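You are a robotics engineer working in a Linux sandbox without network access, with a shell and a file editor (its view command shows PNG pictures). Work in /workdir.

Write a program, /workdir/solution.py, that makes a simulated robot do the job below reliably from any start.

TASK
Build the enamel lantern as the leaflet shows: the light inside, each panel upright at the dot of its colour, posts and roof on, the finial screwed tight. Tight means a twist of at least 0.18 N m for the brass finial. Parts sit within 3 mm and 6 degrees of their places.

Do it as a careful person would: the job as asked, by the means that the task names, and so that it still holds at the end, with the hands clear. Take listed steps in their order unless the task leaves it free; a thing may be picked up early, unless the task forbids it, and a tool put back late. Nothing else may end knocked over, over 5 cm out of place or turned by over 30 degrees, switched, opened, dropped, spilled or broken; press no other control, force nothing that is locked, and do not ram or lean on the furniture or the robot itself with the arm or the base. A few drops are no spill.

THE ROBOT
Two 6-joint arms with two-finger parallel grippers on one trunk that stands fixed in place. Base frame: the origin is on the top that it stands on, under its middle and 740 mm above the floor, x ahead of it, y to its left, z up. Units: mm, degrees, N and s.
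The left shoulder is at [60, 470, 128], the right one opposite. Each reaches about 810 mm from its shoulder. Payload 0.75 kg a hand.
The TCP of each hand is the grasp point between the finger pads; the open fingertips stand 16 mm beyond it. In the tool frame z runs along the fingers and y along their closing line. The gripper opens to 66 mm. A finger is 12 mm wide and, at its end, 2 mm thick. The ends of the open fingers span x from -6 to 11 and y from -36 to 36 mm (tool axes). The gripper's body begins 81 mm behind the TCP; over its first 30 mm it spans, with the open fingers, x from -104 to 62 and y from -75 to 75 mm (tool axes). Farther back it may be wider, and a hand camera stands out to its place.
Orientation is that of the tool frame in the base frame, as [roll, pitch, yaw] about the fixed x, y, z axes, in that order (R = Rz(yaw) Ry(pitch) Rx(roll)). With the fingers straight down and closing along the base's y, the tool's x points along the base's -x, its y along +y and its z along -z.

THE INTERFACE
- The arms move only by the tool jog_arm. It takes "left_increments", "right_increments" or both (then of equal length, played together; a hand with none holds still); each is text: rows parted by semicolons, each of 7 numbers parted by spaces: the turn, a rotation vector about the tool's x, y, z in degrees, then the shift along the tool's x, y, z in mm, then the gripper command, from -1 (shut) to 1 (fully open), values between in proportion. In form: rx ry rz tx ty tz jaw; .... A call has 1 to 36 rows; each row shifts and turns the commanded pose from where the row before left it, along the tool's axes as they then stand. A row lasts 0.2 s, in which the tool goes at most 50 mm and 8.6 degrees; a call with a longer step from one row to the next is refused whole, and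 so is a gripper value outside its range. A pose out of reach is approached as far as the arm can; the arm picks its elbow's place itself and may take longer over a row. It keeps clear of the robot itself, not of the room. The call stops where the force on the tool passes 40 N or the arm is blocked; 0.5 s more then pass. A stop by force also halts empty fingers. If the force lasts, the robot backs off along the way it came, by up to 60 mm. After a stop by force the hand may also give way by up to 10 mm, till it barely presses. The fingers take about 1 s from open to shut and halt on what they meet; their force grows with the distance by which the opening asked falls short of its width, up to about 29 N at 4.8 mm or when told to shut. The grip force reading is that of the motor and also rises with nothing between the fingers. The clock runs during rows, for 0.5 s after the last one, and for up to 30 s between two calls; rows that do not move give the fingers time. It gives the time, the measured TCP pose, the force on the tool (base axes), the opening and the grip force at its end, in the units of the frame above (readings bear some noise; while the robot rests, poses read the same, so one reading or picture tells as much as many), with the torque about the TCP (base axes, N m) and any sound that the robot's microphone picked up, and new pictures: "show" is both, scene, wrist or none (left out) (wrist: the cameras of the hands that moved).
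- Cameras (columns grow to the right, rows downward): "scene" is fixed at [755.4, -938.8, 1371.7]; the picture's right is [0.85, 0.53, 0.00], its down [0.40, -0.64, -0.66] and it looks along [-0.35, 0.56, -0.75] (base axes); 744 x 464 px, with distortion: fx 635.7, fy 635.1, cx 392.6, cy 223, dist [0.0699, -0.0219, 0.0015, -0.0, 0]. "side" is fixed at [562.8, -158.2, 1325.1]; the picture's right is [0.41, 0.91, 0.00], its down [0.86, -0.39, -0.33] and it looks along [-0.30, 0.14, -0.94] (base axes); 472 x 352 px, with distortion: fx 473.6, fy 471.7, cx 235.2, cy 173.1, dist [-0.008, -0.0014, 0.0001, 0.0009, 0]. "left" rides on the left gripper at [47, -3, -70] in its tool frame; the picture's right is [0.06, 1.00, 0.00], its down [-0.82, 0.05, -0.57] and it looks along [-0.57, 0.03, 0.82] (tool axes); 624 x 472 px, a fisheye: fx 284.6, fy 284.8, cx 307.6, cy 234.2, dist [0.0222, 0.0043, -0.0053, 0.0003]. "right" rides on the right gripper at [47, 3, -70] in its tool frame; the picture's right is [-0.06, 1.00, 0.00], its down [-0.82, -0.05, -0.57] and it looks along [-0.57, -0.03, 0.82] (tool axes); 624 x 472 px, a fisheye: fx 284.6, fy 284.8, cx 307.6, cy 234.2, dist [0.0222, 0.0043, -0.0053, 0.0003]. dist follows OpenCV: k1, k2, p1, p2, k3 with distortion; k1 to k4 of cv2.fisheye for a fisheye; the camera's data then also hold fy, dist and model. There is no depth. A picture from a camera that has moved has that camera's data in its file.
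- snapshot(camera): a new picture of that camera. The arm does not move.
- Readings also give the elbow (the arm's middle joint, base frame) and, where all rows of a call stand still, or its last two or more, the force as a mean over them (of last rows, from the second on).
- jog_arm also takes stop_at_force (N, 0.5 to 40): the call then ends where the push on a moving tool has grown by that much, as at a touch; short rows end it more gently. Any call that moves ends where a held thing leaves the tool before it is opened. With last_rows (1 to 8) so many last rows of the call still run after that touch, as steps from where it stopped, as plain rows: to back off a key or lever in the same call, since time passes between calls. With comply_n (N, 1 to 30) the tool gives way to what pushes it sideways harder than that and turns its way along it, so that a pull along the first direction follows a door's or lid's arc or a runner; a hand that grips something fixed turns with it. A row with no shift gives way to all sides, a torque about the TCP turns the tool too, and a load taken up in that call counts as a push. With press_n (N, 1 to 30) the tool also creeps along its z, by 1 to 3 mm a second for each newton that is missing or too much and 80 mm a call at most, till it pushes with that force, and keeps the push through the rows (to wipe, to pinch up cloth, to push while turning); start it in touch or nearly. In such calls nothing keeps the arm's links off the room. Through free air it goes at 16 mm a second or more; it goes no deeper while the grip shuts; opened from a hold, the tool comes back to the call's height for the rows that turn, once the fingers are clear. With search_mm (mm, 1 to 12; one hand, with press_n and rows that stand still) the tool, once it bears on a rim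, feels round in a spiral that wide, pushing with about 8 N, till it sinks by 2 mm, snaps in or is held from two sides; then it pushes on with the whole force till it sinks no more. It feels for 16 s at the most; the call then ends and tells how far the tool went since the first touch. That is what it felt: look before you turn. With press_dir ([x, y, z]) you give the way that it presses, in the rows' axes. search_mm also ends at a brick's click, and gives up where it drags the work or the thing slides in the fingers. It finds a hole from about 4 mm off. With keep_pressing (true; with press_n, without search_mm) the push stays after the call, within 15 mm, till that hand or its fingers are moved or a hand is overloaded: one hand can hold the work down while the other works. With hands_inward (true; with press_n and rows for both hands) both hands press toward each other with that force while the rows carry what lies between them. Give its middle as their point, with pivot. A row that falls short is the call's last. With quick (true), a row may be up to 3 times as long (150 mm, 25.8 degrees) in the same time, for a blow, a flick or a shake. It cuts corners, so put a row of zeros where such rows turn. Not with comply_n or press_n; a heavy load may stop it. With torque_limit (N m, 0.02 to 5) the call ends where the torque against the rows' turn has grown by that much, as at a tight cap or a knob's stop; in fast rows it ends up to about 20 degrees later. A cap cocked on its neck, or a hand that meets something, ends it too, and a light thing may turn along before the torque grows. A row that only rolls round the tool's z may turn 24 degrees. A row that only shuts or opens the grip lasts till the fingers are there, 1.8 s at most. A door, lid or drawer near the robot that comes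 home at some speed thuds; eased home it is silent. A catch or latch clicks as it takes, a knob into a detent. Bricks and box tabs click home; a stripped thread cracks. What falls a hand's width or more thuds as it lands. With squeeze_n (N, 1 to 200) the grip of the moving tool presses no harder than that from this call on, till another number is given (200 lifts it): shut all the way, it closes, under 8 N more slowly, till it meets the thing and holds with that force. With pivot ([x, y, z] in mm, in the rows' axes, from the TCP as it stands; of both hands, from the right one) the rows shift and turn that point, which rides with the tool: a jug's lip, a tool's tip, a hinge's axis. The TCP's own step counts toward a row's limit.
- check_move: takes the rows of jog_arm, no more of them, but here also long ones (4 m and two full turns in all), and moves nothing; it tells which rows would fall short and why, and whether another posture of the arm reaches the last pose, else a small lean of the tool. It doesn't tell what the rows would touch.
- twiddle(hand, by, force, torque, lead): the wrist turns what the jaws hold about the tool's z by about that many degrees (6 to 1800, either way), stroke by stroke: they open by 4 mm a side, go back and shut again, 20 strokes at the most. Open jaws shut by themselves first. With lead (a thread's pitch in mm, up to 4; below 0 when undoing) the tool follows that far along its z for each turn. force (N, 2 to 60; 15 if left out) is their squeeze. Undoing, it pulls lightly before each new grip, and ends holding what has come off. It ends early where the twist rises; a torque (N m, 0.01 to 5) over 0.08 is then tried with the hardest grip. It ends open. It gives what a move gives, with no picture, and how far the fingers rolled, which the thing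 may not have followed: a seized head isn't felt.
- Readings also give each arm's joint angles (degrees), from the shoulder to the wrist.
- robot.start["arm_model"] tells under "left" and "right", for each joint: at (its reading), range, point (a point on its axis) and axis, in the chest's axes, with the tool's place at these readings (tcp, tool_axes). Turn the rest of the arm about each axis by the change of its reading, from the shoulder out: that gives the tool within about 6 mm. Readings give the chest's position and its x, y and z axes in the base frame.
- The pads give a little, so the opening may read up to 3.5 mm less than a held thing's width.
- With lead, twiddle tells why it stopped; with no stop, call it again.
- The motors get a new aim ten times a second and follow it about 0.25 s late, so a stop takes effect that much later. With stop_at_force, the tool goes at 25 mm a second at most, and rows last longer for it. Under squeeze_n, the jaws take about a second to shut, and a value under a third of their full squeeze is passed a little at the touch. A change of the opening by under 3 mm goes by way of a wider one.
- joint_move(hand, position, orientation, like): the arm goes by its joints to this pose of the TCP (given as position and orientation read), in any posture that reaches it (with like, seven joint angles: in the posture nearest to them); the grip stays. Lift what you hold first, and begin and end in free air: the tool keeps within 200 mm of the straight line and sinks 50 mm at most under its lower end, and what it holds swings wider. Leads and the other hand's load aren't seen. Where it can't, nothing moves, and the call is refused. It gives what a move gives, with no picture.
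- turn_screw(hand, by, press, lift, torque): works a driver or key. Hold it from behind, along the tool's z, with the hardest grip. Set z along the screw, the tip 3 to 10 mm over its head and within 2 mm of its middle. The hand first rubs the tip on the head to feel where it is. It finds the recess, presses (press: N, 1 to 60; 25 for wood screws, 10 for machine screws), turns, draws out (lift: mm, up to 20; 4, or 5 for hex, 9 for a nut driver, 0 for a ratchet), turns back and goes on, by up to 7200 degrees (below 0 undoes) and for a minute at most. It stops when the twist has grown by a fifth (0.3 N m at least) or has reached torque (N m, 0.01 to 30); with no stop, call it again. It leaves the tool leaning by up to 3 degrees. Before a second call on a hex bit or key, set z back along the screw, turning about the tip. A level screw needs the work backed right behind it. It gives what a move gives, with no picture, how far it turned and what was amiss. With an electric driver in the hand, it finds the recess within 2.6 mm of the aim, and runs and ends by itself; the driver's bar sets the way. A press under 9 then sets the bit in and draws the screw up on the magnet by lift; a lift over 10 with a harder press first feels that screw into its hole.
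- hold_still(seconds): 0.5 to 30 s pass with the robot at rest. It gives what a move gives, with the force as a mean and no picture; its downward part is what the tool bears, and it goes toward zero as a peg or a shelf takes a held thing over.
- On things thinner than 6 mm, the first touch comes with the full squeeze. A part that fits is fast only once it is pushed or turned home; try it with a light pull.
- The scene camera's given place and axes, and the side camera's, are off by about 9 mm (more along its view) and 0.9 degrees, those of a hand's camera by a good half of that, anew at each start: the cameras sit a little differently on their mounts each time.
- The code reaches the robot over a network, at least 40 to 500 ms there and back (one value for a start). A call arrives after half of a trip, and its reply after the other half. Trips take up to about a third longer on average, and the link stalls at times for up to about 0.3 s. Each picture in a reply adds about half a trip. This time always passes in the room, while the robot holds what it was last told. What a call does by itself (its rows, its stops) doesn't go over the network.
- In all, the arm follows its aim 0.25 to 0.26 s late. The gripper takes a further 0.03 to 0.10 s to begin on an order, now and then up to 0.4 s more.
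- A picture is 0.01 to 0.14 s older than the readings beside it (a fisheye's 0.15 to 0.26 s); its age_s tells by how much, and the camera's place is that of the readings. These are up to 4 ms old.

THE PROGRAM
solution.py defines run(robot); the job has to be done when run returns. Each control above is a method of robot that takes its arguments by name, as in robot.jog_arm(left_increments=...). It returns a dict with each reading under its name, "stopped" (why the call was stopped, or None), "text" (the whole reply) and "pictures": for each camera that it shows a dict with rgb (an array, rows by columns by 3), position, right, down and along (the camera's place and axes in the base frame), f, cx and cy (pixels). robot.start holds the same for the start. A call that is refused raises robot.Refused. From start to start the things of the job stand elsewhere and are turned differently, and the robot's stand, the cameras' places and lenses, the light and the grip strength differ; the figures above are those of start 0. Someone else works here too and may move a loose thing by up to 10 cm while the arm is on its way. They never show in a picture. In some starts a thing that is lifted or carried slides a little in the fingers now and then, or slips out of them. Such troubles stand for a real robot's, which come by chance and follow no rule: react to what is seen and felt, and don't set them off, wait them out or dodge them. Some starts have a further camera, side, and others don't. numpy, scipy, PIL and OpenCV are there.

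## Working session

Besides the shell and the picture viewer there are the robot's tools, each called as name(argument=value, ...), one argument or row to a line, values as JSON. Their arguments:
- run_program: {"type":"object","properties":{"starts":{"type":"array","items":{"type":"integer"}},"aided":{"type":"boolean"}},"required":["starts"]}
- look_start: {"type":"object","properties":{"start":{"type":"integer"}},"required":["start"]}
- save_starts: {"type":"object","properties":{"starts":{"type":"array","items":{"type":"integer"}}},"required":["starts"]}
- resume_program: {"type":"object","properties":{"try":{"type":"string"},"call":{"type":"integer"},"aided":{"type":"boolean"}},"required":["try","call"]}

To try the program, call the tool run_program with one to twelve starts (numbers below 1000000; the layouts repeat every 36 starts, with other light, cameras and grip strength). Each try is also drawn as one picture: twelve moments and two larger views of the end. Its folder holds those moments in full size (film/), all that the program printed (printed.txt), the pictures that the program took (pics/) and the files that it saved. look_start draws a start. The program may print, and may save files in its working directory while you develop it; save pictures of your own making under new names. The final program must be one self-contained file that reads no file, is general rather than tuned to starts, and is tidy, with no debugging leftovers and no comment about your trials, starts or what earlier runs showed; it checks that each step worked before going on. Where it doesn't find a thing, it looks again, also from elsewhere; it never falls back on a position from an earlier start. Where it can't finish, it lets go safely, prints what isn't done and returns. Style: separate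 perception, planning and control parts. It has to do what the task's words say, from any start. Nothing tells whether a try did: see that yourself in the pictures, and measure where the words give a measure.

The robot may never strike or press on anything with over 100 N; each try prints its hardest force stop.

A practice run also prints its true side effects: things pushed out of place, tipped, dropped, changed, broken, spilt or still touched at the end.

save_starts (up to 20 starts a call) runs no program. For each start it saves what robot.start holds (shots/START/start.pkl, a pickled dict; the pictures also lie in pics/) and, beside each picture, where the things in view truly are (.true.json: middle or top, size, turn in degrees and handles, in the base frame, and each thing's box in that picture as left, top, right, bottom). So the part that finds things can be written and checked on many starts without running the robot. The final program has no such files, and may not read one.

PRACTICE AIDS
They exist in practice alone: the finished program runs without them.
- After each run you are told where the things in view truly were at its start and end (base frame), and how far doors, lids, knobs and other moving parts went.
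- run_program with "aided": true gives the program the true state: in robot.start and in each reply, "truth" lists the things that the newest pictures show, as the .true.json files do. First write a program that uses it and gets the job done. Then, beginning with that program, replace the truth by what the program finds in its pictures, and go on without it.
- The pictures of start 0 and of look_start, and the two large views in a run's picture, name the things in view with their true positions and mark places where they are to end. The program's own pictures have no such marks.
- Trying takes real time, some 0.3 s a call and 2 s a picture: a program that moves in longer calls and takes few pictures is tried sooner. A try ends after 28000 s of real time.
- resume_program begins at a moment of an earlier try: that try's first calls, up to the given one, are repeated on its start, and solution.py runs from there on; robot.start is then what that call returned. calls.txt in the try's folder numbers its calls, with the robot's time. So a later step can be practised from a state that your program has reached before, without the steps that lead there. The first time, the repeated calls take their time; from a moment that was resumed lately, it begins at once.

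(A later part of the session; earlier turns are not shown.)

```bash
cd /workdir; cat src/60_control.py src/70_survey.py
```

```text
# ----------------------------------------------------------------------------------------------
# Control
# ----------------------------------------------------------------------------------------------

# How far each joint trails its command because of friction.
PLAY = np.array([0.4, 0.8, 0.45, 0.25, 0.3, 0.4])
SWING = np.array([0.6, 0.5, 0.5, 0.6, 0.6, 0.8])


class Hand:
    """Drives one arm through lists of joint readings, making up for the joints' friction."""

    def __init__(self, robot, side):
        self.robot, self.side = robot, side
        self.arm = Arm(side, robot.start)
        self.read(robot.start)
        self.aim = self.joints  # the readings that the present command should lead to
        self.slack = np.zeros(6)  # which way each joint trails, from -1 to 1
        self.asked_opening = FULL_OPENING
        self.thing, self.held = None, None  # what is in the fingers, and its pose in the tool frame

    def read(self, reply):
        self.reply = reply
        self.joints = self.arm.drawn_joints(self.arm.read_pose(reply))
        self.opening = reply[self.side + "_opening"]

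    @property
    def pose(self):
        return self.arm.pose(self.joints)

    @property
    def wrist(self):
        """The last joint's angle, counted about the tool's z axis."""
        return self.arm.sign * self.aim[5]

    @property
    def twisting(self):
        """The torque with which the motor turns the tool about its z axis."""
        return -self.pose[:3, 2] @ self.reply[self.side + "_ft_torque"]

    @property
    def loaded(self):
        """Whether the opening is that of the thing which should be in the fingers."""
        return self.thing is not None and abs(self.opening - self.thing.part.width + 1) < 4

    def router(self, world):
        if self.thing is None:
            return Router(self.arm, world.obstacles(), self.asked_opening)
        return carrier(self.arm, world, self.thing, self.held)

    def view(self):
        """The picture that came with the last reply."""
        return View(self.arm, self.joints, self.opening, self.reply["pictures"][self.side])

    def rows(self, path):
        rows, before = [], self.arm.drawn_pose(self.aim + PLAY * self.slack)
        for joints in path:
            self.slack = np.clip(self.slack + (joints - self.aim) / 0.08, -1, 1)
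            self.aim = joints
            pose = self.arm.drawn_pose(joints + PLAY * self.slack)
            rows.append(np.r_[twist(inv(before) @ pose), self.asked_opening / FULL_OPENING * 2 - 1])
            before = pose
        return np.array(rows)

    def play(self, path, touching=False, look=False, **options):
        """Goes through the readings, one a row.  A move in free air corrects the aim by its outcome."""
        aim, slack = self.aim, self.slack
        rows = self.rows([*path, *[path[-1]] * 5] if look else path)
        if norm(rows[:, :3], axis=1).max() > 8.5 or norm(rows[:, 3:6], axis=1).max() > 49:
            options["quick"] = True
        for first in range(0, len(rows), 36):
            if look and first + 36 >= len(rows):
                options["show"] = "wrist"
            text = ";".join(" ".join(f"{value:.4f}" for value in row) for row in rows[first:first + 36])
            try:
                self.read(self.robot.jog_arm(**{self.side + "_increments": text}, **options))
            except self.robot.Refused as refusal:
                self.aim, self.slack = self.joints if first else aim, slack
                raise Trouble(f"the {self.side} arm does not move: {refusal}") from refusal
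            if self.reply["stopped"]:
                self.aim, self.slack = self.joints, np.zeros(6)
                raise Stop(f"the {self.side} arm {self.reply['stopped']}")
        if not touching:
            self.aim = self.joints
        return self.view() if look else None

    def paced(self, leg, speed=1.0):
        """Rows along a leg that begin and end gently."""
        leg = np.array(leg)
        length = sum(rows_needed(self.arm, a, b) for a, b in zip(leg, leg[1:])) / speed
        count = int(np.ceil(length + min(2, 2 * np.sqrt(length))))
        pace = np.minimum(np.minimum(np.arange(count) + 1, count - np.arange(count)), 3)
        at = np.cumsum(pace) / pace.sum() * (len(leg) - 1)
        return list(np.array([np.interp(at, np.arange(len(leg)), column) for column in leg.T]).T)

    def travel(self, router, goal, speed=1.0, look=False):
        legs = router.any_route(self.joints, goal)
        if legs is None:
            raise Trouble(f"there is no free way for the {self.side} arm")
        return self.play([joints for leg in legs for joints in self.paced(leg, speed)], look=look)

    def reach(self, pose):
        joints = self.arm.joints(pose, spare=-4)
        if joints is None:
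            raise Trouble(f"the {self.side} arm does not reach that far")
        return joints

    def line(self, start, poses, pitch):
        """Rows from these readings straight through the poses, about pitch apart."""
        path = [start]
        for pose in poses:
            step = twist(inv(self.arm.pose(path[-1])) @ pose)
            leg = straight(self.arm, path[-1], pose, int(max(norm(step[3:]), 3 * norm(step[:3])) / pitch) + 1)
            if leg is None:
                raise Trouble(f"the {self.side} arm does not reach that far")
            path += leg[1:]
        return path[1:]

    def slide(self, poses, pitch, **options):
        return self.play(self.line(self.aim, poses, pitch), **options)

    def run_in(self, poses, back=(), **options):
        """Goes by way of `back` to the first pose, swings out a little and comes slowly through the
        rest.  Each joint so arrives from one side, and friction acts the same on every try."""
        first = self.reach(poses[0])
        ahead = self.line(first, poses[1:], 2.5)
        way = np.where(ahead[len(ahead) // 2] - first < -0.1, -1, 1)
        swing = [first - part * SWING * way for part in (0.5, 1, 1, 0.67, 0.33, 0)]
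        return self.play(self.line(self.aim, [*back, poses[0]], 7) + swing + ahead, **options)

    def arrive(self, router, pose):
        """Travels to a pose and comes the last of the way slowly from above; returns the view there."""
        goal = self.reach(pose)
        above = self.arm.joints(shifted(pose, 10 * Z), spare=-3)
        if above is None or router.clearance(above) < min(router.clearance(goal), 4):
            return self.travel(router, goal, look=True)
        self.travel(router, above)
        return self.run_in([self.arm.pose(above), pose], look=True)

    def rise(self, height, **options):
        """Goes straight up by that much, or as far as the arm reaches."""
        start = self.pose
        while height > 3 and self.arm.joints(shifted(start, height * Z), spare=-3) is None:
            height -= 3
        return self.slide([shifted(start, height * Z)], 5, **options)

    def roll(self, angle, pace, about=np.zeros(3), advance=0.0, **options):
        """Turns the hand about a line along its fingers through a point in the tool frame."""
        start = self.arm.pose(self.aim) @ frame(position=about)
        path = [self.reach(start @ spun(part * angle) @ frame(position=part * advance * Z - about))
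                for part in np.linspace(0, 1, int(abs(angle) / pace) + 2)[1:]]
        self.play(path, touching=True, **options)

    def spread(self):
        """Lets empty fingers open fully with the next move, which clears the camera's view."""
        if self.thing is None:
            self.asked_opening = FULL_OPENING

    def set_opening(self, opening):
        self.asked_opening = min(opening, FULL_OPENING)
        self.play([self.aim], touching=True)


class Surveyor:
    """Takes the cameras round and keeps the world up to date with what they see."""
    HALVES = {"right": ((-60, -440), (360, 40)), "left": ((-60, -40), (360, 440))}
    KIT = ((ANY_PANEL, 6, "right"), (POST, 6, "left"), (ROOF, 1, "left"), (LIGHT, 1, "right"), (FINIAL, 1, "right"))

    def __init__(self, hands, world):
        self.hands, self.world = hands, world
        self.hand = hands["left"]  # the one at work; the other is out of its way
        self.overviews = {}

    def use(self, side):
        if self.hand.side != side:
            self.park()
            self.hand = self.hands[side]
        return self.hand

    def park(self):
        self.hand.travel(self.hand.router(self.world), self.hand.arm.rest)

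    def visit(self, postures):
        hand, router = self.hand, self.hand.router(self.world)
        if not postures:
            raise Trouble(f"the {hand.side} camera finds no place to look from")
        return [hand.travel(router, joints, look=True) for joints in tour(hand.joints, postures)]

    def look_round(self, target, distance, count, **angles):
        """Views of a point from so many sides."""
        self.hand.spread()
        return self.visit(viewpoints(self.hand.router(self.world), self.hand.joints, target, distance, count, **angles))

    def look_over(self, side, xs=(110, 240)):
        """Takes new views of this half of the table."""
        hand = self.use(side)
        hand.spread()
        router = Router(hand.arm, [TABLE, *FIXTURES, World.UNSEEN], FULL_OPENING)
        self.overviews[side] = self.visit([joints for x in xs for joints in viewpoints(
            router, hand.joints, np.array([x, -245.0 * hand.arm.sign, 50]), 330, 3, leans=(-20, 0, 20))])

    def glimpse_base(self):
        """Finds the bare base roughly: the view that shows it, and its pose there."""
        for target in np.array([(230, 0, 20), (170, 60, 20), (280, -60, 20), (170, -60, 20), (280, 60, 20)], float):
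            view, = self.look_round(target, 330, 1, leans=(0, 15))
            fit = spot_base(view, target, 150)
            if fit:
                return view, fit.pose
        raise Trouble("the base is nowhere to be seen")

    def sight_base(self, side):
        """Looks at the bare base from several sides, which also shows where the camera sits on the
        hand.  Returns the views that show the base, each with its fit."""
        hand = self.use(side)
        first, pose = self.glimpse_base()
        options = [first.joints] + look_options(hand.router(self.world), np.r_[pose[:2, 3], 20], 325)
        views = [first] + self.visit(spread_out(options, np.array(options) * [3, 1, 1, 1.5, 1, 0.5], 6)[1:])
        if not calibrate_mount(hand.arm, views):
            raise Trouble(f"the {side} camera does not show its fingers clearly")
        found = [(view, fit) for view in views if (fit := spot_base(view, pose[:3, 3], 70))]
        if len(found) < 4:
            raise Trouble(f"the {side} camera does not show the base clearly")
        return found

    def calibrate(self):
        """Finds the errors of both arms, the base and its dots, and takes the first overviews."""
        found = []
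        for side in self.hands:
            found += self.sight_base(side)
            self.look_over(side)
        views, fits = zip(*found)
        arms = [hand.arm for hand in self.hands.values()]
        pose, errors = calibrate_arms(arms, views, fits)
        log('cal', errors, twist(pose))
        if any(np.median([error for error, view in zip(errors, views) if view.arm is arm]) > 5 for arm in arms):
            raise Trouble("the views of the base do not agree")
        self.world.set_base(pose)
        self.world.dots = deal_colours(self.dot_shares(views))
        for view in itertools.chain(*self.overviews.values()):
            view.refresh()

    def dot_shares(self, views):
        pose = self.world.base_pose
        blockers = [BASE.rod.moved(pose), *self.world.thing_solids()]
        return np.array([colour_shares(carry(pose, BASE.dot(k)), Z, views, blockers) for k in range(6)])

    def seek(self, part, count, side, stances):
        """The poses of so many parts that are not yet accounted for.  Looks on this side first, and
        takes more overviews, from other places, where those at hand do not do."""
        poses, sides = [], sorted(self.hands, key=lambda other: other != side)
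        for xs, side in itertools.product(((110, 240), (170, 290)), sides):
            if xs != (110, 240) or side not in self.overviews:
                self.look_over(side, xs)
            known = self.world.solids() + [solid.moved(pose) for pose in poses for solid in part.solids]
            poses += find_parts(part, count - len(poses), self.overviews[side], stances, *self.HALVES[side], known)
            if len(poses) == count:
                return poses
        raise Trouble(f"a {part.name} is nowhere to be seen")

    def take_stock(self):
        world = self.world
        world.things = []
        for part, count, side in self.KIT:
            world.things += [Thing(part, pose) for pose in self.seek(part, count, side, part.rests())]
        views, panels = [*itertools.chain(*self.overviews.values())], world.loose(ANY_PANEL)
        shares = [colour_shares(carry(panel.pose, panel.part.enamel), panel.pose[:3, 0], views, world.solids(panel))
                  for panel in panels]
        for panel, colour in zip(panels, deal_colours(shares)):
            panel.part = PANELS[colour]
        world.clutter = [thing.part.holder.moved(thing.pose) for thing in world.things if thing.part.holder]
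        world.spots = plain_spots(views, world.solids())
        log('stock', world.dots, *[f"\n   {t} {t.middle} {t.pose[:3, 2]}" for t in world.things])

    def nearer_side(self, point):
        return min(self.hands, key=lambda side: norm(self.hands[side].arm.shoulder - point) + 60 * (side != self.hand.side))

    def inspect(self, thing, span):
        """Looks from near by and from three sides for a thing that may lie any way round."""
        part, middle = thing.part, thing.middle
        self.use(self.nearer_side(middle))
        views = self.look_round(middle, 145 + 2 * part.solids[0].half.max(), 3, leans=(-25, 0, 20), rolls=(-25, 0, 25))
        pose = find_stance(part, middle, span, views, self.world.solids(thing))
        if pose is not None:
            thing.pose, thing.lost = pose, False
        log('inspect', thing, pose is not None, thing.middle, thing.pose[:3, 2])

    def locate(self, thing):
        """Finds a thing near where it was last seen, else anywhere on the table."""
        thing.lost = True
        self.inspect(thing, 45)
        if thing.lost:
            self.overviews = {}
            part = thing.part
            thing.pose, = self.seek(part, 1, self.nearer_side(thing.middle), part.rests(fallen=True))
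            self.inspect(thing, 30)
        if thing.lost:
            raise Trouble(f"the {thing} cannot be made out")

    def see_base(self, view):
        """Finds the base anew, so that it is known as this hand sees it here; tells if it did."""
        world = self.world
        fit = fit_edges(BASE, world.base_pose, [view], [0.4, 0.4, 1, 3, 3, 2], (9, *WIDE), world.thing_solids())
        note('base', view, BASE, fit.pose)
        log('  base', fit.share, fit.support, twist(inv(world.base_pose) @ fit.pose))
        found = fit.share > 0.5 and fit.support > 25
        if found:
            world.set_base(fit.pose)
        return found

    def see_roof(self, view, roof):
        """The fitted roof's pose in this view, or None."""
        fit = fit_edges(ROOF, roof.pose, [view], [0.5, 0.5, 2, 3, 3, 2], (9, *WIDE), self.world.thing_solids(roof))
        note('roof', view, ROOF, fit.pose)
        log('  roof', fit.share, fit.support, twist(inv(roof.pose) @ fit.pose))
        return fit.pose if fit.share > 0.5 and fit.support > 25 else None

    def follow_roof(self, roof, pose):
        """Moves the lantern to where its roof is seen; the roof may have turned on it."""
        self.world.set_base(shifted(self.world.base_pose, pose[:3, 3] - roof.pose[:3, 3]))
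        self.world.set_seat(roof, pose)

    def see_lantern(self, view):
        """Finds the lantern anew from above: by its base, or by its roof once that is on."""
        for roof in self.world.fitted(Roof):
            pose = self.see_roof(view, roof)
            if pose is None:
                raise Trouble("the lantern is not where it was")
            return self.follow_roof(roof, pose)
        if not self.see_base(view):
            raise Trouble("the base is not where it was")

    def find_lantern(self):
        """Finds the lantern again where it may have been pushed."""
        world, roofs = self.world, self.world.fitted(Roof)
        shape, pose = (ROOF, roofs[0].pose) if roofs else (BASE, world.base_pose)
        riders = [] if roofs else [(thing.part, thing.seat) for thing in world.fitted()]
        for distance in (300, 350):
            views = self.look_round(pose[:3, 3] + 40 * Z, distance, 2, leans=(-30, -15, 0))
            for view in reversed(views):
                found = find_pushed(shape, pose, view, riders)
                log('find lantern', None if found is None else twist(inv(pose) @ found))
                if found is not None:
                    world.set_base(found @ inv(pose) @ world.base_pose)
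                    return None if roofs else self.turn_by_dots(views)
        raise Trouble("the base is nowhere to be seen")

    def turn_by_dots(self, views):
        """Gives the base, which looks the same every 60 degrees, the turn that its dots show."""
        world, shares = self.world, self.dot_shares(views)
        columns = [ENAMELS.index(colour) for colour in world.dots]
        sixths = max(range(-2, 4), key=lambda k: np.roll(shares, -k, 0)[range(6), columns].sum() - 0.3 * abs(k))
        world.set_base(world.base_pose @ spun(60 * sixths))

    def audit(self):
        """Looks the lantern over and returns the panels that lean.  Parts that are gone count as lost."""
        world, roofs = self.world, self.world.fitted(Roof)
        middle, views = carry(world.base_pose, 85 * Z), []
        if roofs:
            for side in sorted(self.hands, key=lambda side: side != self.hand.side):
                self.use(side)
                views += self.look_round(middle, 240, 3, leans=(0, 12), rolls=(-10, 0, 10))
        else:
            views = self.look_round(middle, 250, 3, leans=(-35, -20), rolls=(-10, 0, 10))
        panels, posts = world.fitted(Panel), world.fitted(Post)
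        leans, reds, seats = np.zeros((len(panels), len(LEANS))), np.zeros((len(posts), 2)), []
        for view in views:
            if self.see_base(view):
                leans += [lean_scores(panel.part, panel.pose, view, world.solids(panel)) for panel in panels]
                reds += np.reshape([presence(POST, post.pose, view, world.solids(post)) for post in posts], (-1, 2))
                seats += [inv(world.base_pose) @ pose for roof in roofs if (pose := self.see_roof(view, roof)) is not None]
        log('leans', [(int(bearing(p.pose[:3, 3] - world.base_pose[:3, 3]) % 360), float(LEANS[s.argmax()] * np.sign(p.seat[:3, 0] @ p.seat[:3, 3])), round(float(s.max()), 1)) for p, s in zip(panels, leans)], 'reds', reds.T, 'roof', [twist(s) for s in seats])
        if not leans.any():
            raise Trouble("the base is not where it was")
        for roof in roofs if seats else ():
            roof.seat = roof.seat @ motion(np.median([twist(inv(roof.seat) @ seat) for seat in seats], 0))
            world.set_base(world.base_pose)
        gone = [post for post, (red, shown) in zip(posts, reds) if shown > 0.5 and red < 0.25 * shown]
        gone += [panel for panel, scores in zip(panels, leans) if scores.max() < 0.6 and not roofs]
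        for thing in gone:
            thing.seat, thing.lost = None, True
        if gone:
            raise Trouble(f"a {gone[0]} is gone from the lantern")
        return [panel for panel, scores in zip(panels, leans) if abs(LEANS[scores.argmax()]) > (2.5 if roofs else 1.4)]
```

```bash
cd /workdir; cat src/80_fitting.py src/90_job.py
```

```text
class Fitter:
    """Moves parts with the hand that is at work: into its fingers, and from there to the table or to their seats."""
    # Where a part is aimed, about its seat, till it goes in.
    PROBES = [0 * X, 0 * X, *(r * heading(a + 30 * r) for r in (1.8, 3.6) for a in (0, 180, 60, 240, 120, 300))]

    def __init__(self, surveyor):
        self.surveyor, self.world = surveyor, surveyor.world
        self.seat, self.spin = None, np.eye(4)  # where the load is to go, and its turn about its axis there

    @property
    def hand(self):
        return self.surveyor.hand

    def arrive(self, pose):
        return self.hand.arrive(self.hand.router(self.world), pose)

    def sight(self, thing, view):
        """Finds a thing anew from above, just before it is taken."""
        part = thing.part
        if thing.pose[2, 2] > 0.99:
            spread, pivot = np.minimum(part.slop, (2, 2, 5, 4, 4, 2)), None
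        else:
            spread, pivot = (1.5, 1.5, 3, 4, 4, 1.5), frame(position=thing.middle)
        seen = track(part, thing.pose, view, spread, pivot, self.world.solids(thing))
        note('pick', view, part, seen.pose)
        log('pick', thing, seen.colours, seen.outline, twist(inv(thing.pose) @ seen.pose))
        if min(seen.colours, seen.outline) < 0.25:
            thing.seat, thing.lost = None, True
            raise Trouble(f"the {thing} is not where it was")
        thing.pose = seen.pose

    def pick(self, thing, hold):
        """Takes the thing by this hold and lifts it."""
        hand, part = self.hand, thing.part
        hand.asked_opening = min(part.width + 14, FULL_OPENING)
        self.sight(thing, self.arrive(way_down(thing.pose @ hold)[0]))
        for _ in range(4):
            hand.run_in(way_down(thing.pose @ hold))
            miss = inv(thing.pose @ hold) @ hand.pose
            log('  at grasp', twist(miss))
            if norm(miss[:3, 3] / part.leeway) < 1:
                break
        hand.set_opening(0)
        hand.thing, hand.held = thing, squared(part, inv(hand.pose) @ thing.pose)
        if not hand.loaded:
            hand.set_opening(part.width + 14)
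            raise Trouble(f"the {thing} is not in the fingers")
        if thing.seat is None:
            thing.home, height = thing.pose, RUN_UP
        else:
            thing.seat, height = None, part.entry + part.run_up
        self.see_load(hand.rise(height, look=True))

    def see_load(self, view):
        """Finds how the load lies in the hand."""
        hand, thing, part = self.hand, self.hand.thing, self.hand.thing.part
        if not hand.loaded:
            raise Trouble(f"the {thing} is not in the fingers")
        pads, blockers = view.tool @ frame(position=PAD), self.world.solids(thing)
        seen = track(part, view.tool @ hand.held, view, part.give, pads, blockers)
        if seen.outline < part.clear_outline:
            slid = track(part, view.tool @ hand.held, view, np.maximum(part.give, (0, 5, 0, 5, 0, 7)), pads, blockers)
            log('  wider', seen.colours, seen.outline, slid.colours, slid.outline, twist(inv(seen.pose) @ slid.pose))
            seen = slid if slid.outline > seen.outline + 0.15 else seen
        note('held', view, part, seen.pose)
        log('  held', hand.opening, seen.colours, seen.outline, (inv(view.tool) @ seen.pose)[:3, 3], twist(inv(view.tool @ hand.held) @ seen.pose)[[0, 1, 5]])
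        if max(seen.colours, seen.outline) < 0.15:
            raise Trouble(f"the {thing} does not lie in the hand as it should")
        hand.held, thing.pose = inv(view.tool) @ seen.pose, seen.pose

    def plan_way(self, way):
        hand = self.hand
        spin = plan_delivery(hand.arm, self.world, hand.thing, hand.held, hand.joints, way, self.spin)
        if spin is None:
            raise Trouble(f"the {hand.thing} cannot be brought there as it is held")
        self.spin = spin

    def set_down(self, place):
        """Stands the load at a place on the table, or on the tray if there is one."""
        hand, thing = self.hand, self.hand.thing

        def above(height):
            return shifted(place, height * Z) @ self.spin @ inv(hand.held)

        self.plan_way(way_down(place, RUN_UP + TRAY_TOP))
        self.see_load(self.arrive(above(RUN_UP + TRAY_TOP)))
        for _ in range(4 if thing.part.holder else 1):
            hand.run_in([above(RUN_UP + 2 * TRAY_TOP), above(RUN_UP)])
            if norm((hand.pose - above(0))[:2, 3]) < 0.8:
                break
        for level in (TRAY_TOP, 0):
            hand.slide([above(level - 5)], 2.5, touching=True)
            rest = (hand.pose @ hand.held)[:3, 3]
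            log('  set down', level, rest)
            if rest[2] - place[2, 3] > level - 2:
                break
        hand.set_opening(thing.part.width + 14)
        thing.pose, hand.thing = frame((place @ self.spin)[:3, :3], rest), None
        hand.rise(RUN_UP)

    def over_seat(self, offset):
        """The tool's pose that puts the load at this offset from its seat."""
        return self.world.base_pose @ self.seat @ frame(position=offset) @ self.spin @ inv(self.hand.held)

    def offset(self):
        """How far the load is from its seat."""
        return (inv(self.world.base_pose @ self.seat) @ self.hand.pose @ self.hand.held)[:3, 3]

    def see_both(self, view):
        """Finds the load and the lantern in one view, unless the load hides it."""
        self.see_load(view)
        if self.hand.thing.part is not ROOF:
            self.surveyor.see_lantern(view)
        log('   seen', self.offset())

    def take_aim(self, aim):
        """Runs in toward the seat till the load hovers over this point of it.  A part that has to
        pass between others tries that out beside them first."""
        part = self.hand.thing.part
        for count, aside in enumerate([part.aside / 2] * bool(part.aside) + [0] * 7):
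            offsets = [pose[:3, 3] for pose in way_in(part, frame(position=aim + aside * X))[:3]]
            self.see_both(self.hand.run_in([self.over_seat(offset) for offset in offsets], look=True))
            if not aside and norm((self.offset() - offsets[-1]) * [1, 1, 0.3]) < 0.7 + 0.15 * count:
                return
        raise Trouble(f"the {self.hand.thing} cannot be aimed at its place")

    def lead_in(self, seat):
        """Carries the load to its seat in the base and starts it in."""
        hand, part = self.hand, self.hand.thing.part
        self.seat, way = seat, way_in(part, self.world.base_pose @ seat)
        self.plan_way(way)
        log(' insert', hand.thing, hand.side, hand.reach(self.over_seat((0, 0, 0))), angle_between(hand.held[:3, 2], -Z))
        self.see_both(hand.travel(hand.router(self.world), hand.reach(way[0] @ self.spin @ inv(hand.held)), look=True))
        for aim in self.PROBES:
            self.take_aim(aim)
            hand.slide([shifted(hand.pose, (part.entry - 8 - self.offset()[2]) * Z)], 2.5, touching=True)
            log('   tried', self.offset(), hand.reply[hand.side + '_force'])
            if self.offset()[2] < part.entry - part.bite:
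                return
            hand.slide([shifted(hand.arm.pose(hand.aim), 18 * Z)], 4, touching=True)
        raise Trouble(f"the {hand.thing} does not go in")

    def put_home(self):
        """Lowers the load that is started in, lets go of it and checks that it sits there."""
        hand, world, thing, part = self.hand, self.world, self.hand.thing, self.hand.thing.part
        x, y, _ = self.offset()
        self.see_both(hand.slide([self.over_seat((x / 2, y / 2, part.release))], 4, touching=True, look=True))
        log('   home', self.offset(), hand.reply[hand.side + '_force'])
        if self.offset()[2] > max(part.release, 0) + part.short:
            hand.rise(part.entry + part.run_up - self.offset()[2])
            raise Trouble(f"the {thing} does not go all the way in")
        hand.set_opening(part.width + 5)
        world.set_seat(thing, world.base_pose @ self.seat @ self.spin)
        hand.thing = None
        view = hand.rise(part.run_up, look=True)
        if part is not ROOF:
            self.surveyor.see_lantern(view)
        seen = track(part, thing.pose, view, [2, 4, 2, 1, 1, 4], thing.pose, world.thing_solids(thing))
        note('done', view, part, seen.pose)
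        log('  RELEASED', seen.colours, seen.outline, twist(inv(thing.pose) @ seen.pose))
        if max(seen.colours, seen.outline) < 0.15 or seen.pose[2, 3] - thing.pose[2, 3] > 6:
            thing.seat, thing.lost = None, True
            raise Trouble(f"the {thing} does not sit in its place")

    def straighten(self, panel, hold):
        """Brings a leaning panel upright between the fingers, which stop just short of gripping it."""
        hand = self.hand
        hand.asked_opening = STRADDLE
        self.surveyor.see_lantern(self.arrive(way_down(panel.pose @ hold)[0]))
        hand.run_in(way_down(panel.pose @ hold))
        for gap in (8, 11.5, 15, 24):
            hand.set_opening(gap + 10 * abs(hold[2, 1]))
        hand.rise(RUN_UP)

    def back_off(self):
        """Gets the hand clear after a mishap; a load that has left the fingers counts as lost."""
        hand = self.hand
        if hand.thing is not None and not hand.loaded:
            hand.thing.lost, hand.thing = True, None
        elif hand.thing is None and hand.asked_opening == 0:
            hand.set_opening(hand.opening + 8)
        if hand.router(self.world).clearance(hand.joints) < TRANSIT_MARGIN or any(t.lost for t in self.world.things):
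            hand.rise(2 * RUN_UP)


class Screwer:
    """Turns the finial, which sits on the start of its thread, down and tight."""
    SEATED = ROOF.SEAT + ROOF.height + 3.5  # below this height the finial may be on the roof
    TIGHT, ENOUGH = 0.27, 0.21  # the twist aimed at, and the least that is accepted, in N m

    def __init__(self, surveyor, finial):
        self.surveyor, self.world, self.hand, self.finial = surveyor, surveyor.world, surveyor.hand, finial
        self.first, self.last = wrist_range(self.hand.arm, self.grip())
        self.frictions = []  # the wrist's own, felt while it turns back

    def grip(self):
        """The tool's pose on the finial with the hand turned as it is."""
        yaw = bearing(-self.hand.arm.pose(self.hand.aim)[:3, 0])
        return shifted(spun(yaw), self.finial.pose[:3, 3]) @ FINIAL.grips[0]

    def regrip(self):
        """Opens, turns back and grips the finial anew; returns where it lies in the tool frame."""
        hand, finial = self.hand, self.finial
        hand.set_opening(FINIAL.width + 20)
        angle = self.first - hand.wrist
        hand.roll(angle, 20)
        if angle < -8:
            self.frictions.append(-hand.twisting)
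        turned = self.grip()[:3, :3]
        for _ in range(6):
            view = hand.run_in(way_down(frame(turned, finial.pose[:3, 3] - turned @ inv(FINIAL.grips[0])[:3, 3]), 12),
                               look=True)
            self.surveyor.see_lantern(view)
            seen = track(FINIAL, finial.pose, view, (0.2, 0.2, 0.2, 2, 2, 1))
            place = (inv(view.tool) @ seen.pose)[:3, 3]
            note('screw', view, FINIAL, seen.pose)
            log('  regrip', seen.outline, place, (inv(self.world.base_pose) @ seen.pose)[:3, 3])
            if seen.outline < 0.35:
                raise Trouble("the finial is not where it was")
            self.world.set_seat(finial, seen.pose)
            if norm((place - inv(FINIAL.grips[0])[:3, 3]) / (1.5, 1.5, 1.7)) < 1:
                hand.set_opening(0)
                if abs(hand.opening - FINIAL.width + 1) > 2:
                    raise Trouble("the finial is not in the fingers")
                return place * [1, 0, 1]
        raise Trouble("the fingers do not get round the finial")

    def run_down(self):
        """Turns stroke by stroke till the finial meets the roof."""
        hand, finial = self.hand, self.finial
        stroke = self.last - self.first
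        lead = FINIAL.PITCH * stroke / 360
        for _ in range(int(12 / lead)):
            about = self.regrip()
            push = 3 * (finial.seat[2, 3] > FINIAL.THREAD_START - 1.5)
            try:
                hand.roll(self.last - hand.wrist, 8, about, lead + push, torque_limit=0.13)
                self.world.set_seat(finial, shifted(finial.pose, -lead * Z))
                log('  stroke', hand.twisting, finial.seat[2, 3])
            except Stop as stop:
                if "torque" not in str(stop):
                    raise
                if finial.seat[2, 3] < self.SEATED:
                    return
        raise Trouble("the finial does not go down its thread")

    def tighten(self):
        """Turns in small steps and feels the twist after each; returns the most that it held twice running."""
        hand, best = self.hand, 0
        for _ in range(4):
            about, twists = self.regrip(), [0]
            friction = np.clip(np.median(self.frictions or [0.15]), 0.06, 0.2)
            for _ in range(10):
                hand.roll(5, 2, about)
                twists.append(hand.twisting - friction)
                best = max(best, np.mean(twists[-2:]))
                log('  twist', twists[-1], friction, hand.opening, hand.reply.get('heard'))
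                if best >= self.TIGHT:
                    return best
        return best

    def screw(self):
        self.run_down()
        reached = self.tighten()
        self.hand.set_opening(FINIAL.width + 20)
        self.hand.rise(2 * FINIAL.run_up)
        if reached < self.ENOUGH:
            raise Trouble(f"the finial takes a twist of only {reached:.2f} N m")
        return reached


# ----------------------------------------------------------------------------------------------
# The job
# ----------------------------------------------------------------------------------------------

class Job:
    """Does what is to be done next by the state of the world, so that it goes on from any mishap."""
    MISHAPS_IN_A_ROW, MISHAPS = 5, 20

    def __init__(self, robot):
        self.hands = {side: Hand(robot, side) for side in ("right", "left")}
        self.arms = {side: hand.arm for side, hand in self.hands.items()}
        for hand in self.hands.values():
            calibrate_mount(hand.arm, [hand.view()])
        self.world = World()
        self.surveyor = Surveyor(self.hands, self.world)
        self.fitter = Fitter(self.surveyor)
        self.steps, self.twist, self.checked = None, None, False
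        self.mishaps = 0  # since the last step that worked

    def fetch(self, part, way):
        """Gets a part of this kind into a hand that can lead it along the way."""
        world, surveyor, fitter = self.world, self.surveyor, self.fitter
        if part in (LIGHT, FINIAL) and world.loose(part)[0].home is None:
            surveyor.locate(world.loose(part)[0])
        for _ in range(3):
            plan = plan_fetch(self.arms.values(), world, world.loose(part), way)
            surveyor.use(plan.side)
            if part is ROOF and plan.way is way:
                surveyor.see_lantern(fitter.arrive(way[2] @ plan.spin @ plan.hold))
            fitter.pick(plan.thing, plan.hold)
            fitter.spin = plan.spin
            if plan.way is way:
                return
            log('staging', plan.side, plan.way[-1][:3, 3], angle_between(plan.hold[:3, 2], -Z))
            fitter.set_down(plan.way[-1])
        raise Trouble(f"the {part.name} cannot be brought to its place")

    def install(self, part, seat):
        if self.surveyor.hand.thing is None:
            if part is ROOF or part is POST and not self.world.fitted(Post):
                self.set_upright()
            self.fetch(part, way_in(part, self.world.base_pose @ seat))
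        self.fitter.lead_in(seat)
        self.fitter.put_home()

    def set_upright(self):
        """Straightens the panels that lean in their slots, till none does."""
        for _ in range(7):
            leaning = self.surveyor.audit()
            if not leaning:
                return
            for panel in leaning:
                plans = {side: plan_straddle(arm, self.world, panel) for side, arm in self.arms.items()}
                side = min(plans, key=lambda side: plans[side][0] + 3 * (side != self.surveyor.hand.side))
                if plans[side][1] is None:
                    raise Trouble(f"the fingers do not get at a {panel} that leans")
                self.surveyor.use(side)
                self.fitter.straighten(panel, plans[side][1])
        raise Trouble("a panel does not stay upright")

    def fault(self):
        """Looks the roofed lantern over and tells what is wrong with it, if anything."""
        leaning, (roof,) = self.surveyor.audit(), self.world.fitted(Roof)
        if leaning:
            return f"a {leaning[0]} leans under the roof"
        if norm(roof.seat[:3, 3] - ROOF.SEAT * Z) > 3 or abs(wrapped(bearing(roof.seat[:3, 0]), 60)) > 6:
            return "the roof does not sit in its place"
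        return None

    def check_roof(self):
        """Takes the roof off again if anything is wrong under it."""
        fault = self.fault()
        if fault:
            roof, = self.world.fitted(Roof)
            way = way_down(roof.home, RUN_UP + TRAY_TOP)
            plan = plan_transfer(self.arms.values(), self.world, [roof], way, ROOF.grips, 2)
            if plan is not None:
                self.surveyor.use(plan.side)
                self.fitter.pick(roof, plan.hold)
            raise Trouble(fault)
        self.checked = True

    def screw(self):
        """Screws the finial tight with the hand that is over it, else with one that reaches it."""
        finial, = self.world.fitted(Finial)
        way = way_down(finial.pose, FINIAL.run_up)
        if norm((self.surveyor.hand.pose - way[0] @ FINIAL.grips[0])[:3, 3]) > 15:
            holds = [(cost, side, hold) for side, arm in self.arms.items() for cost, hold in ranked_holds(
                Router(arm, self.world.obstacles(finial), FINIAL.width + 20), FINIAL, way, FINIAL.grips[0], 0)]
            if not holds:
                raise Trouble("no hand reaches the finial")
            _, side, hold = min(holds, key=lambda option: option[0])
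            self.surveyor.use(side).asked_opening = FULL_OPENING
            self.surveyor.see_lantern(self.fitter.arrive(way[0] @ hold))
        self.twist = Screwer(self.surveyor, finial).screw()

    def recover(self):
        """Gets clear after a mishap and finds out where things are now."""
        world, surveyor, hand = self.world, self.surveyor, self.surveyor.hand
        self.fitter.back_off()
        if hand.thing is not None and (self.mishaps > 2 or hand.thing.part is ROOF):
            self.fitter.set_down(hand.thing.home)
        surveyor.find_lantern()
        for thing in [thing for thing in world.things if thing.lost]:
            surveyor.locate(thing)
            for part, seat in self.steps:
                off = inv(world.base_pose @ seat) @ thing.pose
                if part is thing.part and world.is_open(part, seat) and norm(off[:3, 3]) < 4 and off[2, 2] > 0.98:
                    thing.seat = nearest_turn(seat, seat @ off, part.turns[1])

    def open_steps(self):
        return [(part, seat) for part, seat in self.steps if self.world.is_open(part, seat)]

    def advance(self):
        """Does the next step."""
        if self.steps is None:
            self.surveyor.calibrate()
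            self.surveyor.take_stock()
            self.steps = leaflet_steps(self.world, self.arms)
            return
        mark(self)
        if self.mishaps:
            self.recover()
        if self.world.fitted(Roof) and not self.checked:
            self.check_roof()
        elif self.open_steps():
            self.install(*self.open_steps()[0])
        else:
            self.screw()

    def build(self):
        """Builds the lantern; raises Trouble when the mishaps get too many."""
        spare = self.MISHAPS
        while self.twist is None:
            try:
                self.advance()
                self.mishaps = 0
            except Trouble as trouble:
                log('MISHAP', trouble)
                self.mishaps, spare = self.mishaps + 1, spare - 1
                if self.mishaps >= self.MISHAPS_IN_A_ROW or not spare:
                    raise
                print(f"Trying again: {trouble}.")
        mark(self)
        fault = self.fault()
        if fault:
            raise Trouble(fault)

    def clear_away(self):
        """Puts back what is still in the hand and takes the hand out of the way."""
        hand = self.surveyor.hand
        if self.steps is not None:
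            self.fitter.back_off()
        if hand.thing is not None:
            self.fitter.set_down(hand.thing.home)
        self.surveyor.park()

    def left_undone(self):
        if self.steps is None:
            return ["all of it"]
        return [f"fitting a {part.name}" for part, _ in self.open_steps()] + ["tightening the finial"] * (not self.twist)


def run(robot):
    job = Job(robot)
    try:
        job.build()
        print(f"The lantern is built; its finial took a twist of {job.twist:.2f} N m.")
    except Trouble as trouble:
        print(f"The lantern is not finished: {trouble}.  Not done: {', '.join(job.left_undone()) or 'mending that'}.")
    try:
        job.clear_away()
    except Trouble as trouble:
        print(f"The hand could not be taken clear: {trouble}.")
```

```bash
cd /workdir; cat dev/hooks.py dev/ed.py dev/sm.py dev/nv.py dev/t52.py dev/t54.py dev/t56.py dev/tr.py
```

```text
# ---------------- development hooks
import pickle as _pk, time as _tm, traceback as _tb, sys as _sys, os as _os
cv2.setNumThreads(1)
np.set_printoptions(precision=2, suppress=True, linewidth=220)
_S = dict(n=0, calls=0, t=0, truth=None, t0=_tm.time(), job=None)
def log(*a):
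    with open('log.txt', 'a') as f: print(f"[{_S['calls']} t{_S['t']:.0f} v{_S['n']-1}]", *[round(float(x),2) if isinstance(x,(float,np.floating)) else x for x in a], file=f)
def note(kind, view, *sp):
    _pk.dump([(s.name, p) for s, p in zip(sp[::2], sp[1::2])], open(f'v/{view.n}.note', 'wb'))
def _leans(T):
    T = T['things'] if isinstance(T, dict) else T
    b = [t for t in T if 'base' in t['name']]
    if b: _S['b'] = np.array(b[0]['centre'])
    if 'b' not in _S: return
    L = _S.setdefault('L', {}); ch = False
    for t in T:
        d = np.array(t['centre']) - _S['b']
        if 'panel' in t['name'] and norm(d[:2]) < 70 and t['centre'][2] < 76.5:
            k = int(bearing(d) % 360 // 10 * 10); k = min(list(L) + [k], key=lambda j: abs(wrapped(j - k)) - 25 * (j in L)); x = round(norm(d[:2]) - 57.15)
            if abs(L.get(k, 99) - x) > 1: L[k] = x; ch = True
    if ch: log('LEANS', L)
_play = Hand.play
def _p(self, path, touching=False, **k):
    a, sl = self.aim, self.slack
    r = _play(self, path, touching, **k)
    with open('moves.txt', 'a') as f: print(_S['calls'], self.arm.sign, int(touching), len(path), self.opening, *np.r_[a, path[-1], self.joints, sl, self.slack].round(3), file=f)
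    return r
Hand.play = _p
class _Spy:
    def __init__(s, r): s._r = r; s.start = r.start; s.Refused = r.Refused
    def __getstate__(s): return {}
    def __getattr__(s, k):
        if k.startswith('_'): raise AttributeError(k)
        f = getattr(s._r, k)
        def g(**kw):
            t0 = _tm.time(); r = f(**kw); _S['calls'] += 1; _S['t'] = r.get('t', _S['t'])
            if r.get('truth'): _S['truth'] = r['truth']; _leans(r['truth'])
            with open('replies.txt', 'a') as o: print(_S['calls'], k, round(_tm.time() - t0, 1), {a: b for a, b in kw.items() if 'incr' not in a}, r['text'].replace('\n', ' | '), file=o)
            if r.get('stopped'): log('STOPPED', r['stopped'])
            return r
        return g
_view = Hand.view
def _v(self):
    v = _view(self); v.n = _S['n']; _S['n'] += 1
    _os.makedirs('v', exist_ok=True)
    a = self.arm
    _pk.dump(dict(side=self.side, joints=self.joints, opening=self.opening, pic=self.reply['pictures'][self.side], truth=self.reply.get('truth'),
                  cal=(a.offsets, a.shift, a.mount), t=_S['t']), open(f'v/{v.n}.pkl', 'wb'))
    return v
Hand.view = _v
_cal = Surveyor.calibrate
def _c(s):
    _cal(s)
    _pk.dump({k: (h.arm.offsets, h.arm.shift, h.arm.mount) for k, h in s.hands.items()} | {'base': s.world.base_pose}, open('cal.pkl', 'wb'))
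Surveyor.calibrate = _c
_PARTS = {p.name: p for p in (LIGHT, FINIAL, POST, ROOF, *PANELS.values())}
def mark(job):
    w = job.world
    st = dict(hands={k: (h.arm.offsets, h.arm.shift, h.arm.mount, h.aim, h.slack, h.asked_opening) for k, h in job.hands.items()},
              base=w.base_pose, dots=w.dots, clutter=[tuple(s) for s in w.clutter],
              things=[dict(vars(t), part=t.part.name) for t in w.things], calls=_S['calls'],
              busy=job.surveyor.hand.side, spots=w.spots, loads={k: (w.things.index(f.thing), f.held) for k, f in job.hands.items() if f.thing},
              job=(job.twist, job.checked, job.mishaps, job.fitter.spin), steps=[(p.name, s) for p, s in job.steps])
    _os.makedirs('m', exist_ok=True); _pk.dump(st, open(f"m/{_S['calls']}.pkl", 'wb')); log('MARK')
def restore(job, st):
    w = job.world
    for k, h in job.hands.items(): h.arm.offsets, h.arm.shift, h.arm.mount, h.aim, h.slack, h.asked_opening = st['hands'][k]
    w.base_pose, w.dots, w.clutter = st['base'], st['dots'], [Solid(*s) for s in st['clutter']]
    w.things = [Thing(**{k: v for k, v in dict(t, part=_PARTS[(t.get('colour', '') + ' ' + t['part']).strip()]).items() if k != 'colour'}) for t in st['things']]
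    for k, (i, held) in st['loads'].items(): job.hands[k].thing, job.hands[k].held = w.things[i], held
    _S['calls'] = st['calls']; job.surveyor.hand = job.hands[st.get('busy') or 'right']; w.spots = st.get('spots', np.load('/workdir/dev/spots.npy'))
    _pk.dump({k: (h.arm.offsets, h.arm.shift, h.arm.mount) for k, h in job.hands.items()} | {'base': w.base_pose}, open('cal.pkl', 'wb'))
    job.steps = [(_PARTS[n], s) for n, s in st['steps']] if 'steps' in st else leaflet_steps(w, job.arms)
    if 'job' in st: job.twist, job.checked, job.mishaps, job.fitter.spin = st['job']
RESUME = None
def resumed(job): job.build(); log('twist', job.twist); job.clear_away()
_run = run
def run(robot):
    try:
        if RESUME:
            r, c = RESUME.split(':')
            robot = _Spy(robot); s0 = _pk.load(open('/workdir/shots/0/start.pkl', 'rb'))
            real = robot.start; robot.start = s0
            job = Job(robot); robot.start = real
            for h in job.hands.values(): h.read(real)
            restore(job, _pk.load(open(f'/workdir/runs/{r}/m/{c}.pkl', 'rb')))
            resumed(job)
        else: _run(_Spy(robot))
    except Trouble as e: log('TROUBLE', e)
    except Exception: log('EXC', _tb.format_exc()[-700:])
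    log('END real', round(_tm.time() - _S['t0']), 'cpu', round(_tm.process_time()))
def sub(f,a,b,n=1):
    f='/workdir/'+f if not f.startswith('/') else f
    s=open(f).read();assert a in s,(f,a);assert n==0 or s.count(a)==n,(f,a,s.count(a));open(f,'w').write(s.replace(a,b))
def between(f,a,b,new):
    """replace from marker a up to (not including) marker b"""
    f='/workdir/'+f;s=open(f).read();i=s.index(a);j=s.index(b,i+1) if b else len(s);open(f,'w').write(s[:i]+new+s[j:])
import sys,re,glob
def nums(s): return [float(x) for x in re.findall(r'-?\d+\.?\d*',s)]
for r in sys.argv[1:]:
  for d in sorted(glob.glob('/workdir/runs/'+r)):
    print('==',d.split('/')[-1]);cur='';shares=[]
    def flush():
        global cur,shares
        if cur: print(cur+(f' b{min(s for s,_ in shares):.2f}/{min(u for _,u in shares):.0f}' if shares else ''))
        cur='';shares=[]
    for l in open(d+'/log.txt'):
        m=re.match(r'\[(\d+) t(\d+) v(-?\d+)\] +(\S+) ?(.*)',l)
        if not m: continue
        c,t,v,k,rest=m.groups()
        if k=='MARK': flush()
        elif k=='pick': cur+=f'{c} v{v} {rest.split()[0][:4]} '+'/'.join(f'{x:.2f}'[1:] if 0<=x<1 else f'{x:.1f}' for x in nums(rest)[:2])
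        elif k=='insert': cur+=' '+[w for w in rest.split() if w in('left','right')][0][0].upper()+f'{nums(rest)[-1]:.0f}'
        elif k=='seen': n=nums(rest);cur+=f' ({n[0]:.1f},{n[1]:.1f})'
        elif k=='tried': cur+=f' T{nums(rest)[2]:.0f}'
        elif k=='home': cur+=f' H{nums(rest)[2]:.1f}'
        elif k=='RELEASED': cur+=' R'+'/'.join(f'{x:.2f}' for x in nums(rest)[:2])
        elif k=='wider': cur+=' w'
        elif k in('base','roof'): shares.append(nums(rest)[:2])
        elif k=='leans': cur+=f' [{c} v{v} leans '+' '.join(f'{float(b):.0f}' for a,b,s in re.findall(r'\((\d+), (-?[\d.]+), (-?[\d.]+)\)',rest))+']'
        elif k=='MISHAP': cur+=f' !!{c} v{v} {rest}';flush()
        elif k in('STOPPED','EXC','staging','END','twist'): cur+=f' <{k} {rest[:40].strip()}>'
    flush()
from ld import *
import sys,os
SH={p.name:p for p in(BASE,LIGHT,FINIAL,POST,ANY_PANEL,ROOF,*PANELS.values())}
def notes(r,i):
    f=rundir(r)+f'/v/{i}.note';return [(SH[n],p) for n,p in pickle.load(open(f,'rb'))] if os.path.exists(f) else []
def one(r,i,mode='',size=440):
    v=load(r,[i],final=False)[0][i];N=notes(r,i)
    pts=[(E(s,p,v),(0,255,255) if s is BASE else (255,0,255)) for s,p in N] if 'n' not in mode else []
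    if 'f' in mode or not N: return draw(v,pts,s=size/472,r=12)
    s,p=N[0];u=v.project(carry(p,s.solids[0].moved(np.eye(4)).outline()));lo,hi=u.min(0),u.max(0);h=max((hi-lo).max()*.58,45)
    if 'b' in mode: lo=hi=v.project(p[:3,3]);h=45
    c=(lo+hi)/2;return draw(v,pts,(c[0]-h,c[1]-h,2*h,2*h),size/(2*h),r=16)
if __name__=='__main__':
    r=sys.argv[1];ims=[];size=440;cols=4
    for a in sys.argv[2:]:
        if a.startswith('s='): size=int(a[2:]);continue
        if a.startswith('c='): cols=int(a[2:]);continue
        if '_' in a: r=a;continue
        ims.append(one(r,int(a.rstrip('fnb')),a.lstrip('0123456789'),size))
    show(ims,min(cols,len(ims)))
from lay import *
import sys
cv2.setNumThreads(1)
def park(a): return a.joints(frame(tool_rotation(60*a.sign),(300,-430*a.sign,260)))
for n in map(int,sys.argv[1:]):
    w,A=layout(n);out=[];t0=time.time();at={s:park(a) for s,a in A.items()}
    w.clutter+=[POST.holder.moved(t.pose) for t in w.loose(POST)]
    def go(s,r,q,tag):
        if q is None or not r.any_route(at[s],q): out.append(f'NOROUTE-{tag}')
        if q is not None: at[s]=q
    def views(tag,s,*a,**k):
        r=Router(A[s],w.obstacles(),66);V=viewpoints(r,at[s],*a,**k)
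        if len(V)<a[2]: out.append(f'FEW-{tag}-{s}')
        for q in V: go(s,r,q,tag)
        return V
    try:
      for part,seat in leaflet_steps(w,A):
        way=way_in(part,w.base_pose@seat)
        if part is ROOF or part is POST and not w.fitted(Post):
            for s in A: views('audit',s,carry(w.base_pose,85*Z),250,3,leans=(-35,-20),rolls=(-10,0,10))
            for p in w.fitted(Panel):
                if all(plan_straddle(a,w,p)[1] is None for a in A.values()): out.append('NOSTRADDLE')
        if part in (LIGHT,FINIAL):
            t=w.loose(part)[0];views('insp','right',t.middle,185,3,leans=(-25,0,20),rolls=(-25,0,25))
        if part is FINIAL:
            for s in A: views('sides',s,carry(w.base_pose,85*Z),240,3,leans=(0,12),rolls=(-10,0,10))
        for k in range(3):
            p=plan_fetch(A.values(),w,w.loose(part),way);a=A[p.side];t=p.thing
            out.append(part.name[:2]+p.side[0].upper()+str(round(angle_between(p.hold[:3,2],-Z)))+('' if p.way is way else '*'))
            go(p.side,Router(a,w.obstacles(),part.width+14),a.joints(way_down(t.pose@p.hold)[0]),'pick')
            t.pose=p.way[-1]@p.spin;at[p.side]=a.joints(shifted(t.pose@p.hold,part.run_up*Z),-3)
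            if at[p.side] is None: out.append('NORISE');at[p.side]=a.joints(t.pose@p.hold)
            if p.way is way: w.set_seat(t,w.base_pose@seat@p.spin);break
      out.append(str(wrist_range(a,t.pose@p.hold)))
      for s in A: go(s,Router(A[s],w.obstacles(),46),park(A[s]),'park')
    except Trouble as e: out.append(f'TROUBLE {e}')
    print(n,round(time.time()-t0),' '.join(out),flush=True)
from lay import *
import sys
def built(n):
    w,A=layout(n)
    w.clutter+=[POST.holder.moved(t.pose) for t in w.loose(POST)]
    for part,seat in leaflet_steps(w,A)[:-1]: w.set_seat(w.loose(part)[0],w.base_pose@seat)
    return w,A
if __name__=='__main__':
  for n in (3,32,35):
    w,A=built(n);f=w.loose(FINIAL)[0]
    print(n,f.middle,f.pose[:3,2],'base',w.base_pose[:2,3])
    for s,a in A.items():
        r=Router(a,w.obstacles(f),FINIAL.width+14)
        out=[]
        for lean in (0,25,42,50,60,70,80,90,100,110,120,-45,-52,-58,-70,-80,-90,-100,-110,-120):
            h=ranked_holds(r,FINIAL,way_down(f.pose),grip(12,lean),2)
            out.append(f'{lean}:{len(h)}')
        print('   ',s,' '.join(out))
    way=way_in(FINIAL,w.base_pose@frame(position=182.4*Z))
    for k in range(3):
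        p=plan_fetch(A.values(),w,[f],way);print('   ->',p.side,angle_between(p.hold[:3,2],-Z),p.way[-1][:3,3],p.way[-1][:3,2]);f.pose=p.way[-1]@p.spin
        if p.way is way:break
from st import *
import sys
def audit(r,mark,idx):
    w,A=state(r,mark);V=load(r,idx,final=False)[0]
    for t in w.things:
        if not hasattr(t,'seat') or t.seat is None: t.seat=None
    panels,posts=w.fitted(Panel),w.fitted(Post);print(len(panels),len(posts))
    L=0;R=0
    for i,v in V.items():
        t0=time.time();found=find_pushed(BASE,shifted(w.base_pose@spun(17),(40,-50,0)),v,[(t.part,t.seat) for t in w.fitted()])
        fit=fit_edges(BASE,w.base_pose,[v],[.4,.4,1,3,3,2],(9,*WIDE),w.thing_solids());w.set_base(fit.pose)
        print(i,round(fit.share,2),round(fit.support),'pushed',None if found is None else twist(inv(fit.pose)@found),round(time.time()-t0,1))
        l=np.array([lean_scores(p.part,p.pose,v,w.solids(p)) for p in panels]);L=L+l
        print('   ',[(float(LEANS[s.argmax()]),round(float(s.max()),1)) for s in l])
        if posts: x=np.array([presence(POST,p.pose,v,w.solids(p)) for p in posts]);R=R+x;print('   ',x.T.ravel())
    print('sum',[(float(LEANS[s.argmax()]),round(float(s.max()),1)) for s in L]);print(np.array(R).T)
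import pickle,sys,numpy as np
r=sys.argv[1]
for i in sys.argv[3:]:
    d=pickle.load(open(f'/workdir/runs/{r}/v/{i}.pkl','rb'));T=d['truth'];T=T['things'] if isinstance(T,dict) else T
    print(i,'; '.join(f"{t['name'].split()[0]} {t['centre']} y{t['yaw']:.0f} t{t['tilt']}" for t in T if any(k in t['name'] for k in sys.argv[2].split(','))).replace('.0',''))
```

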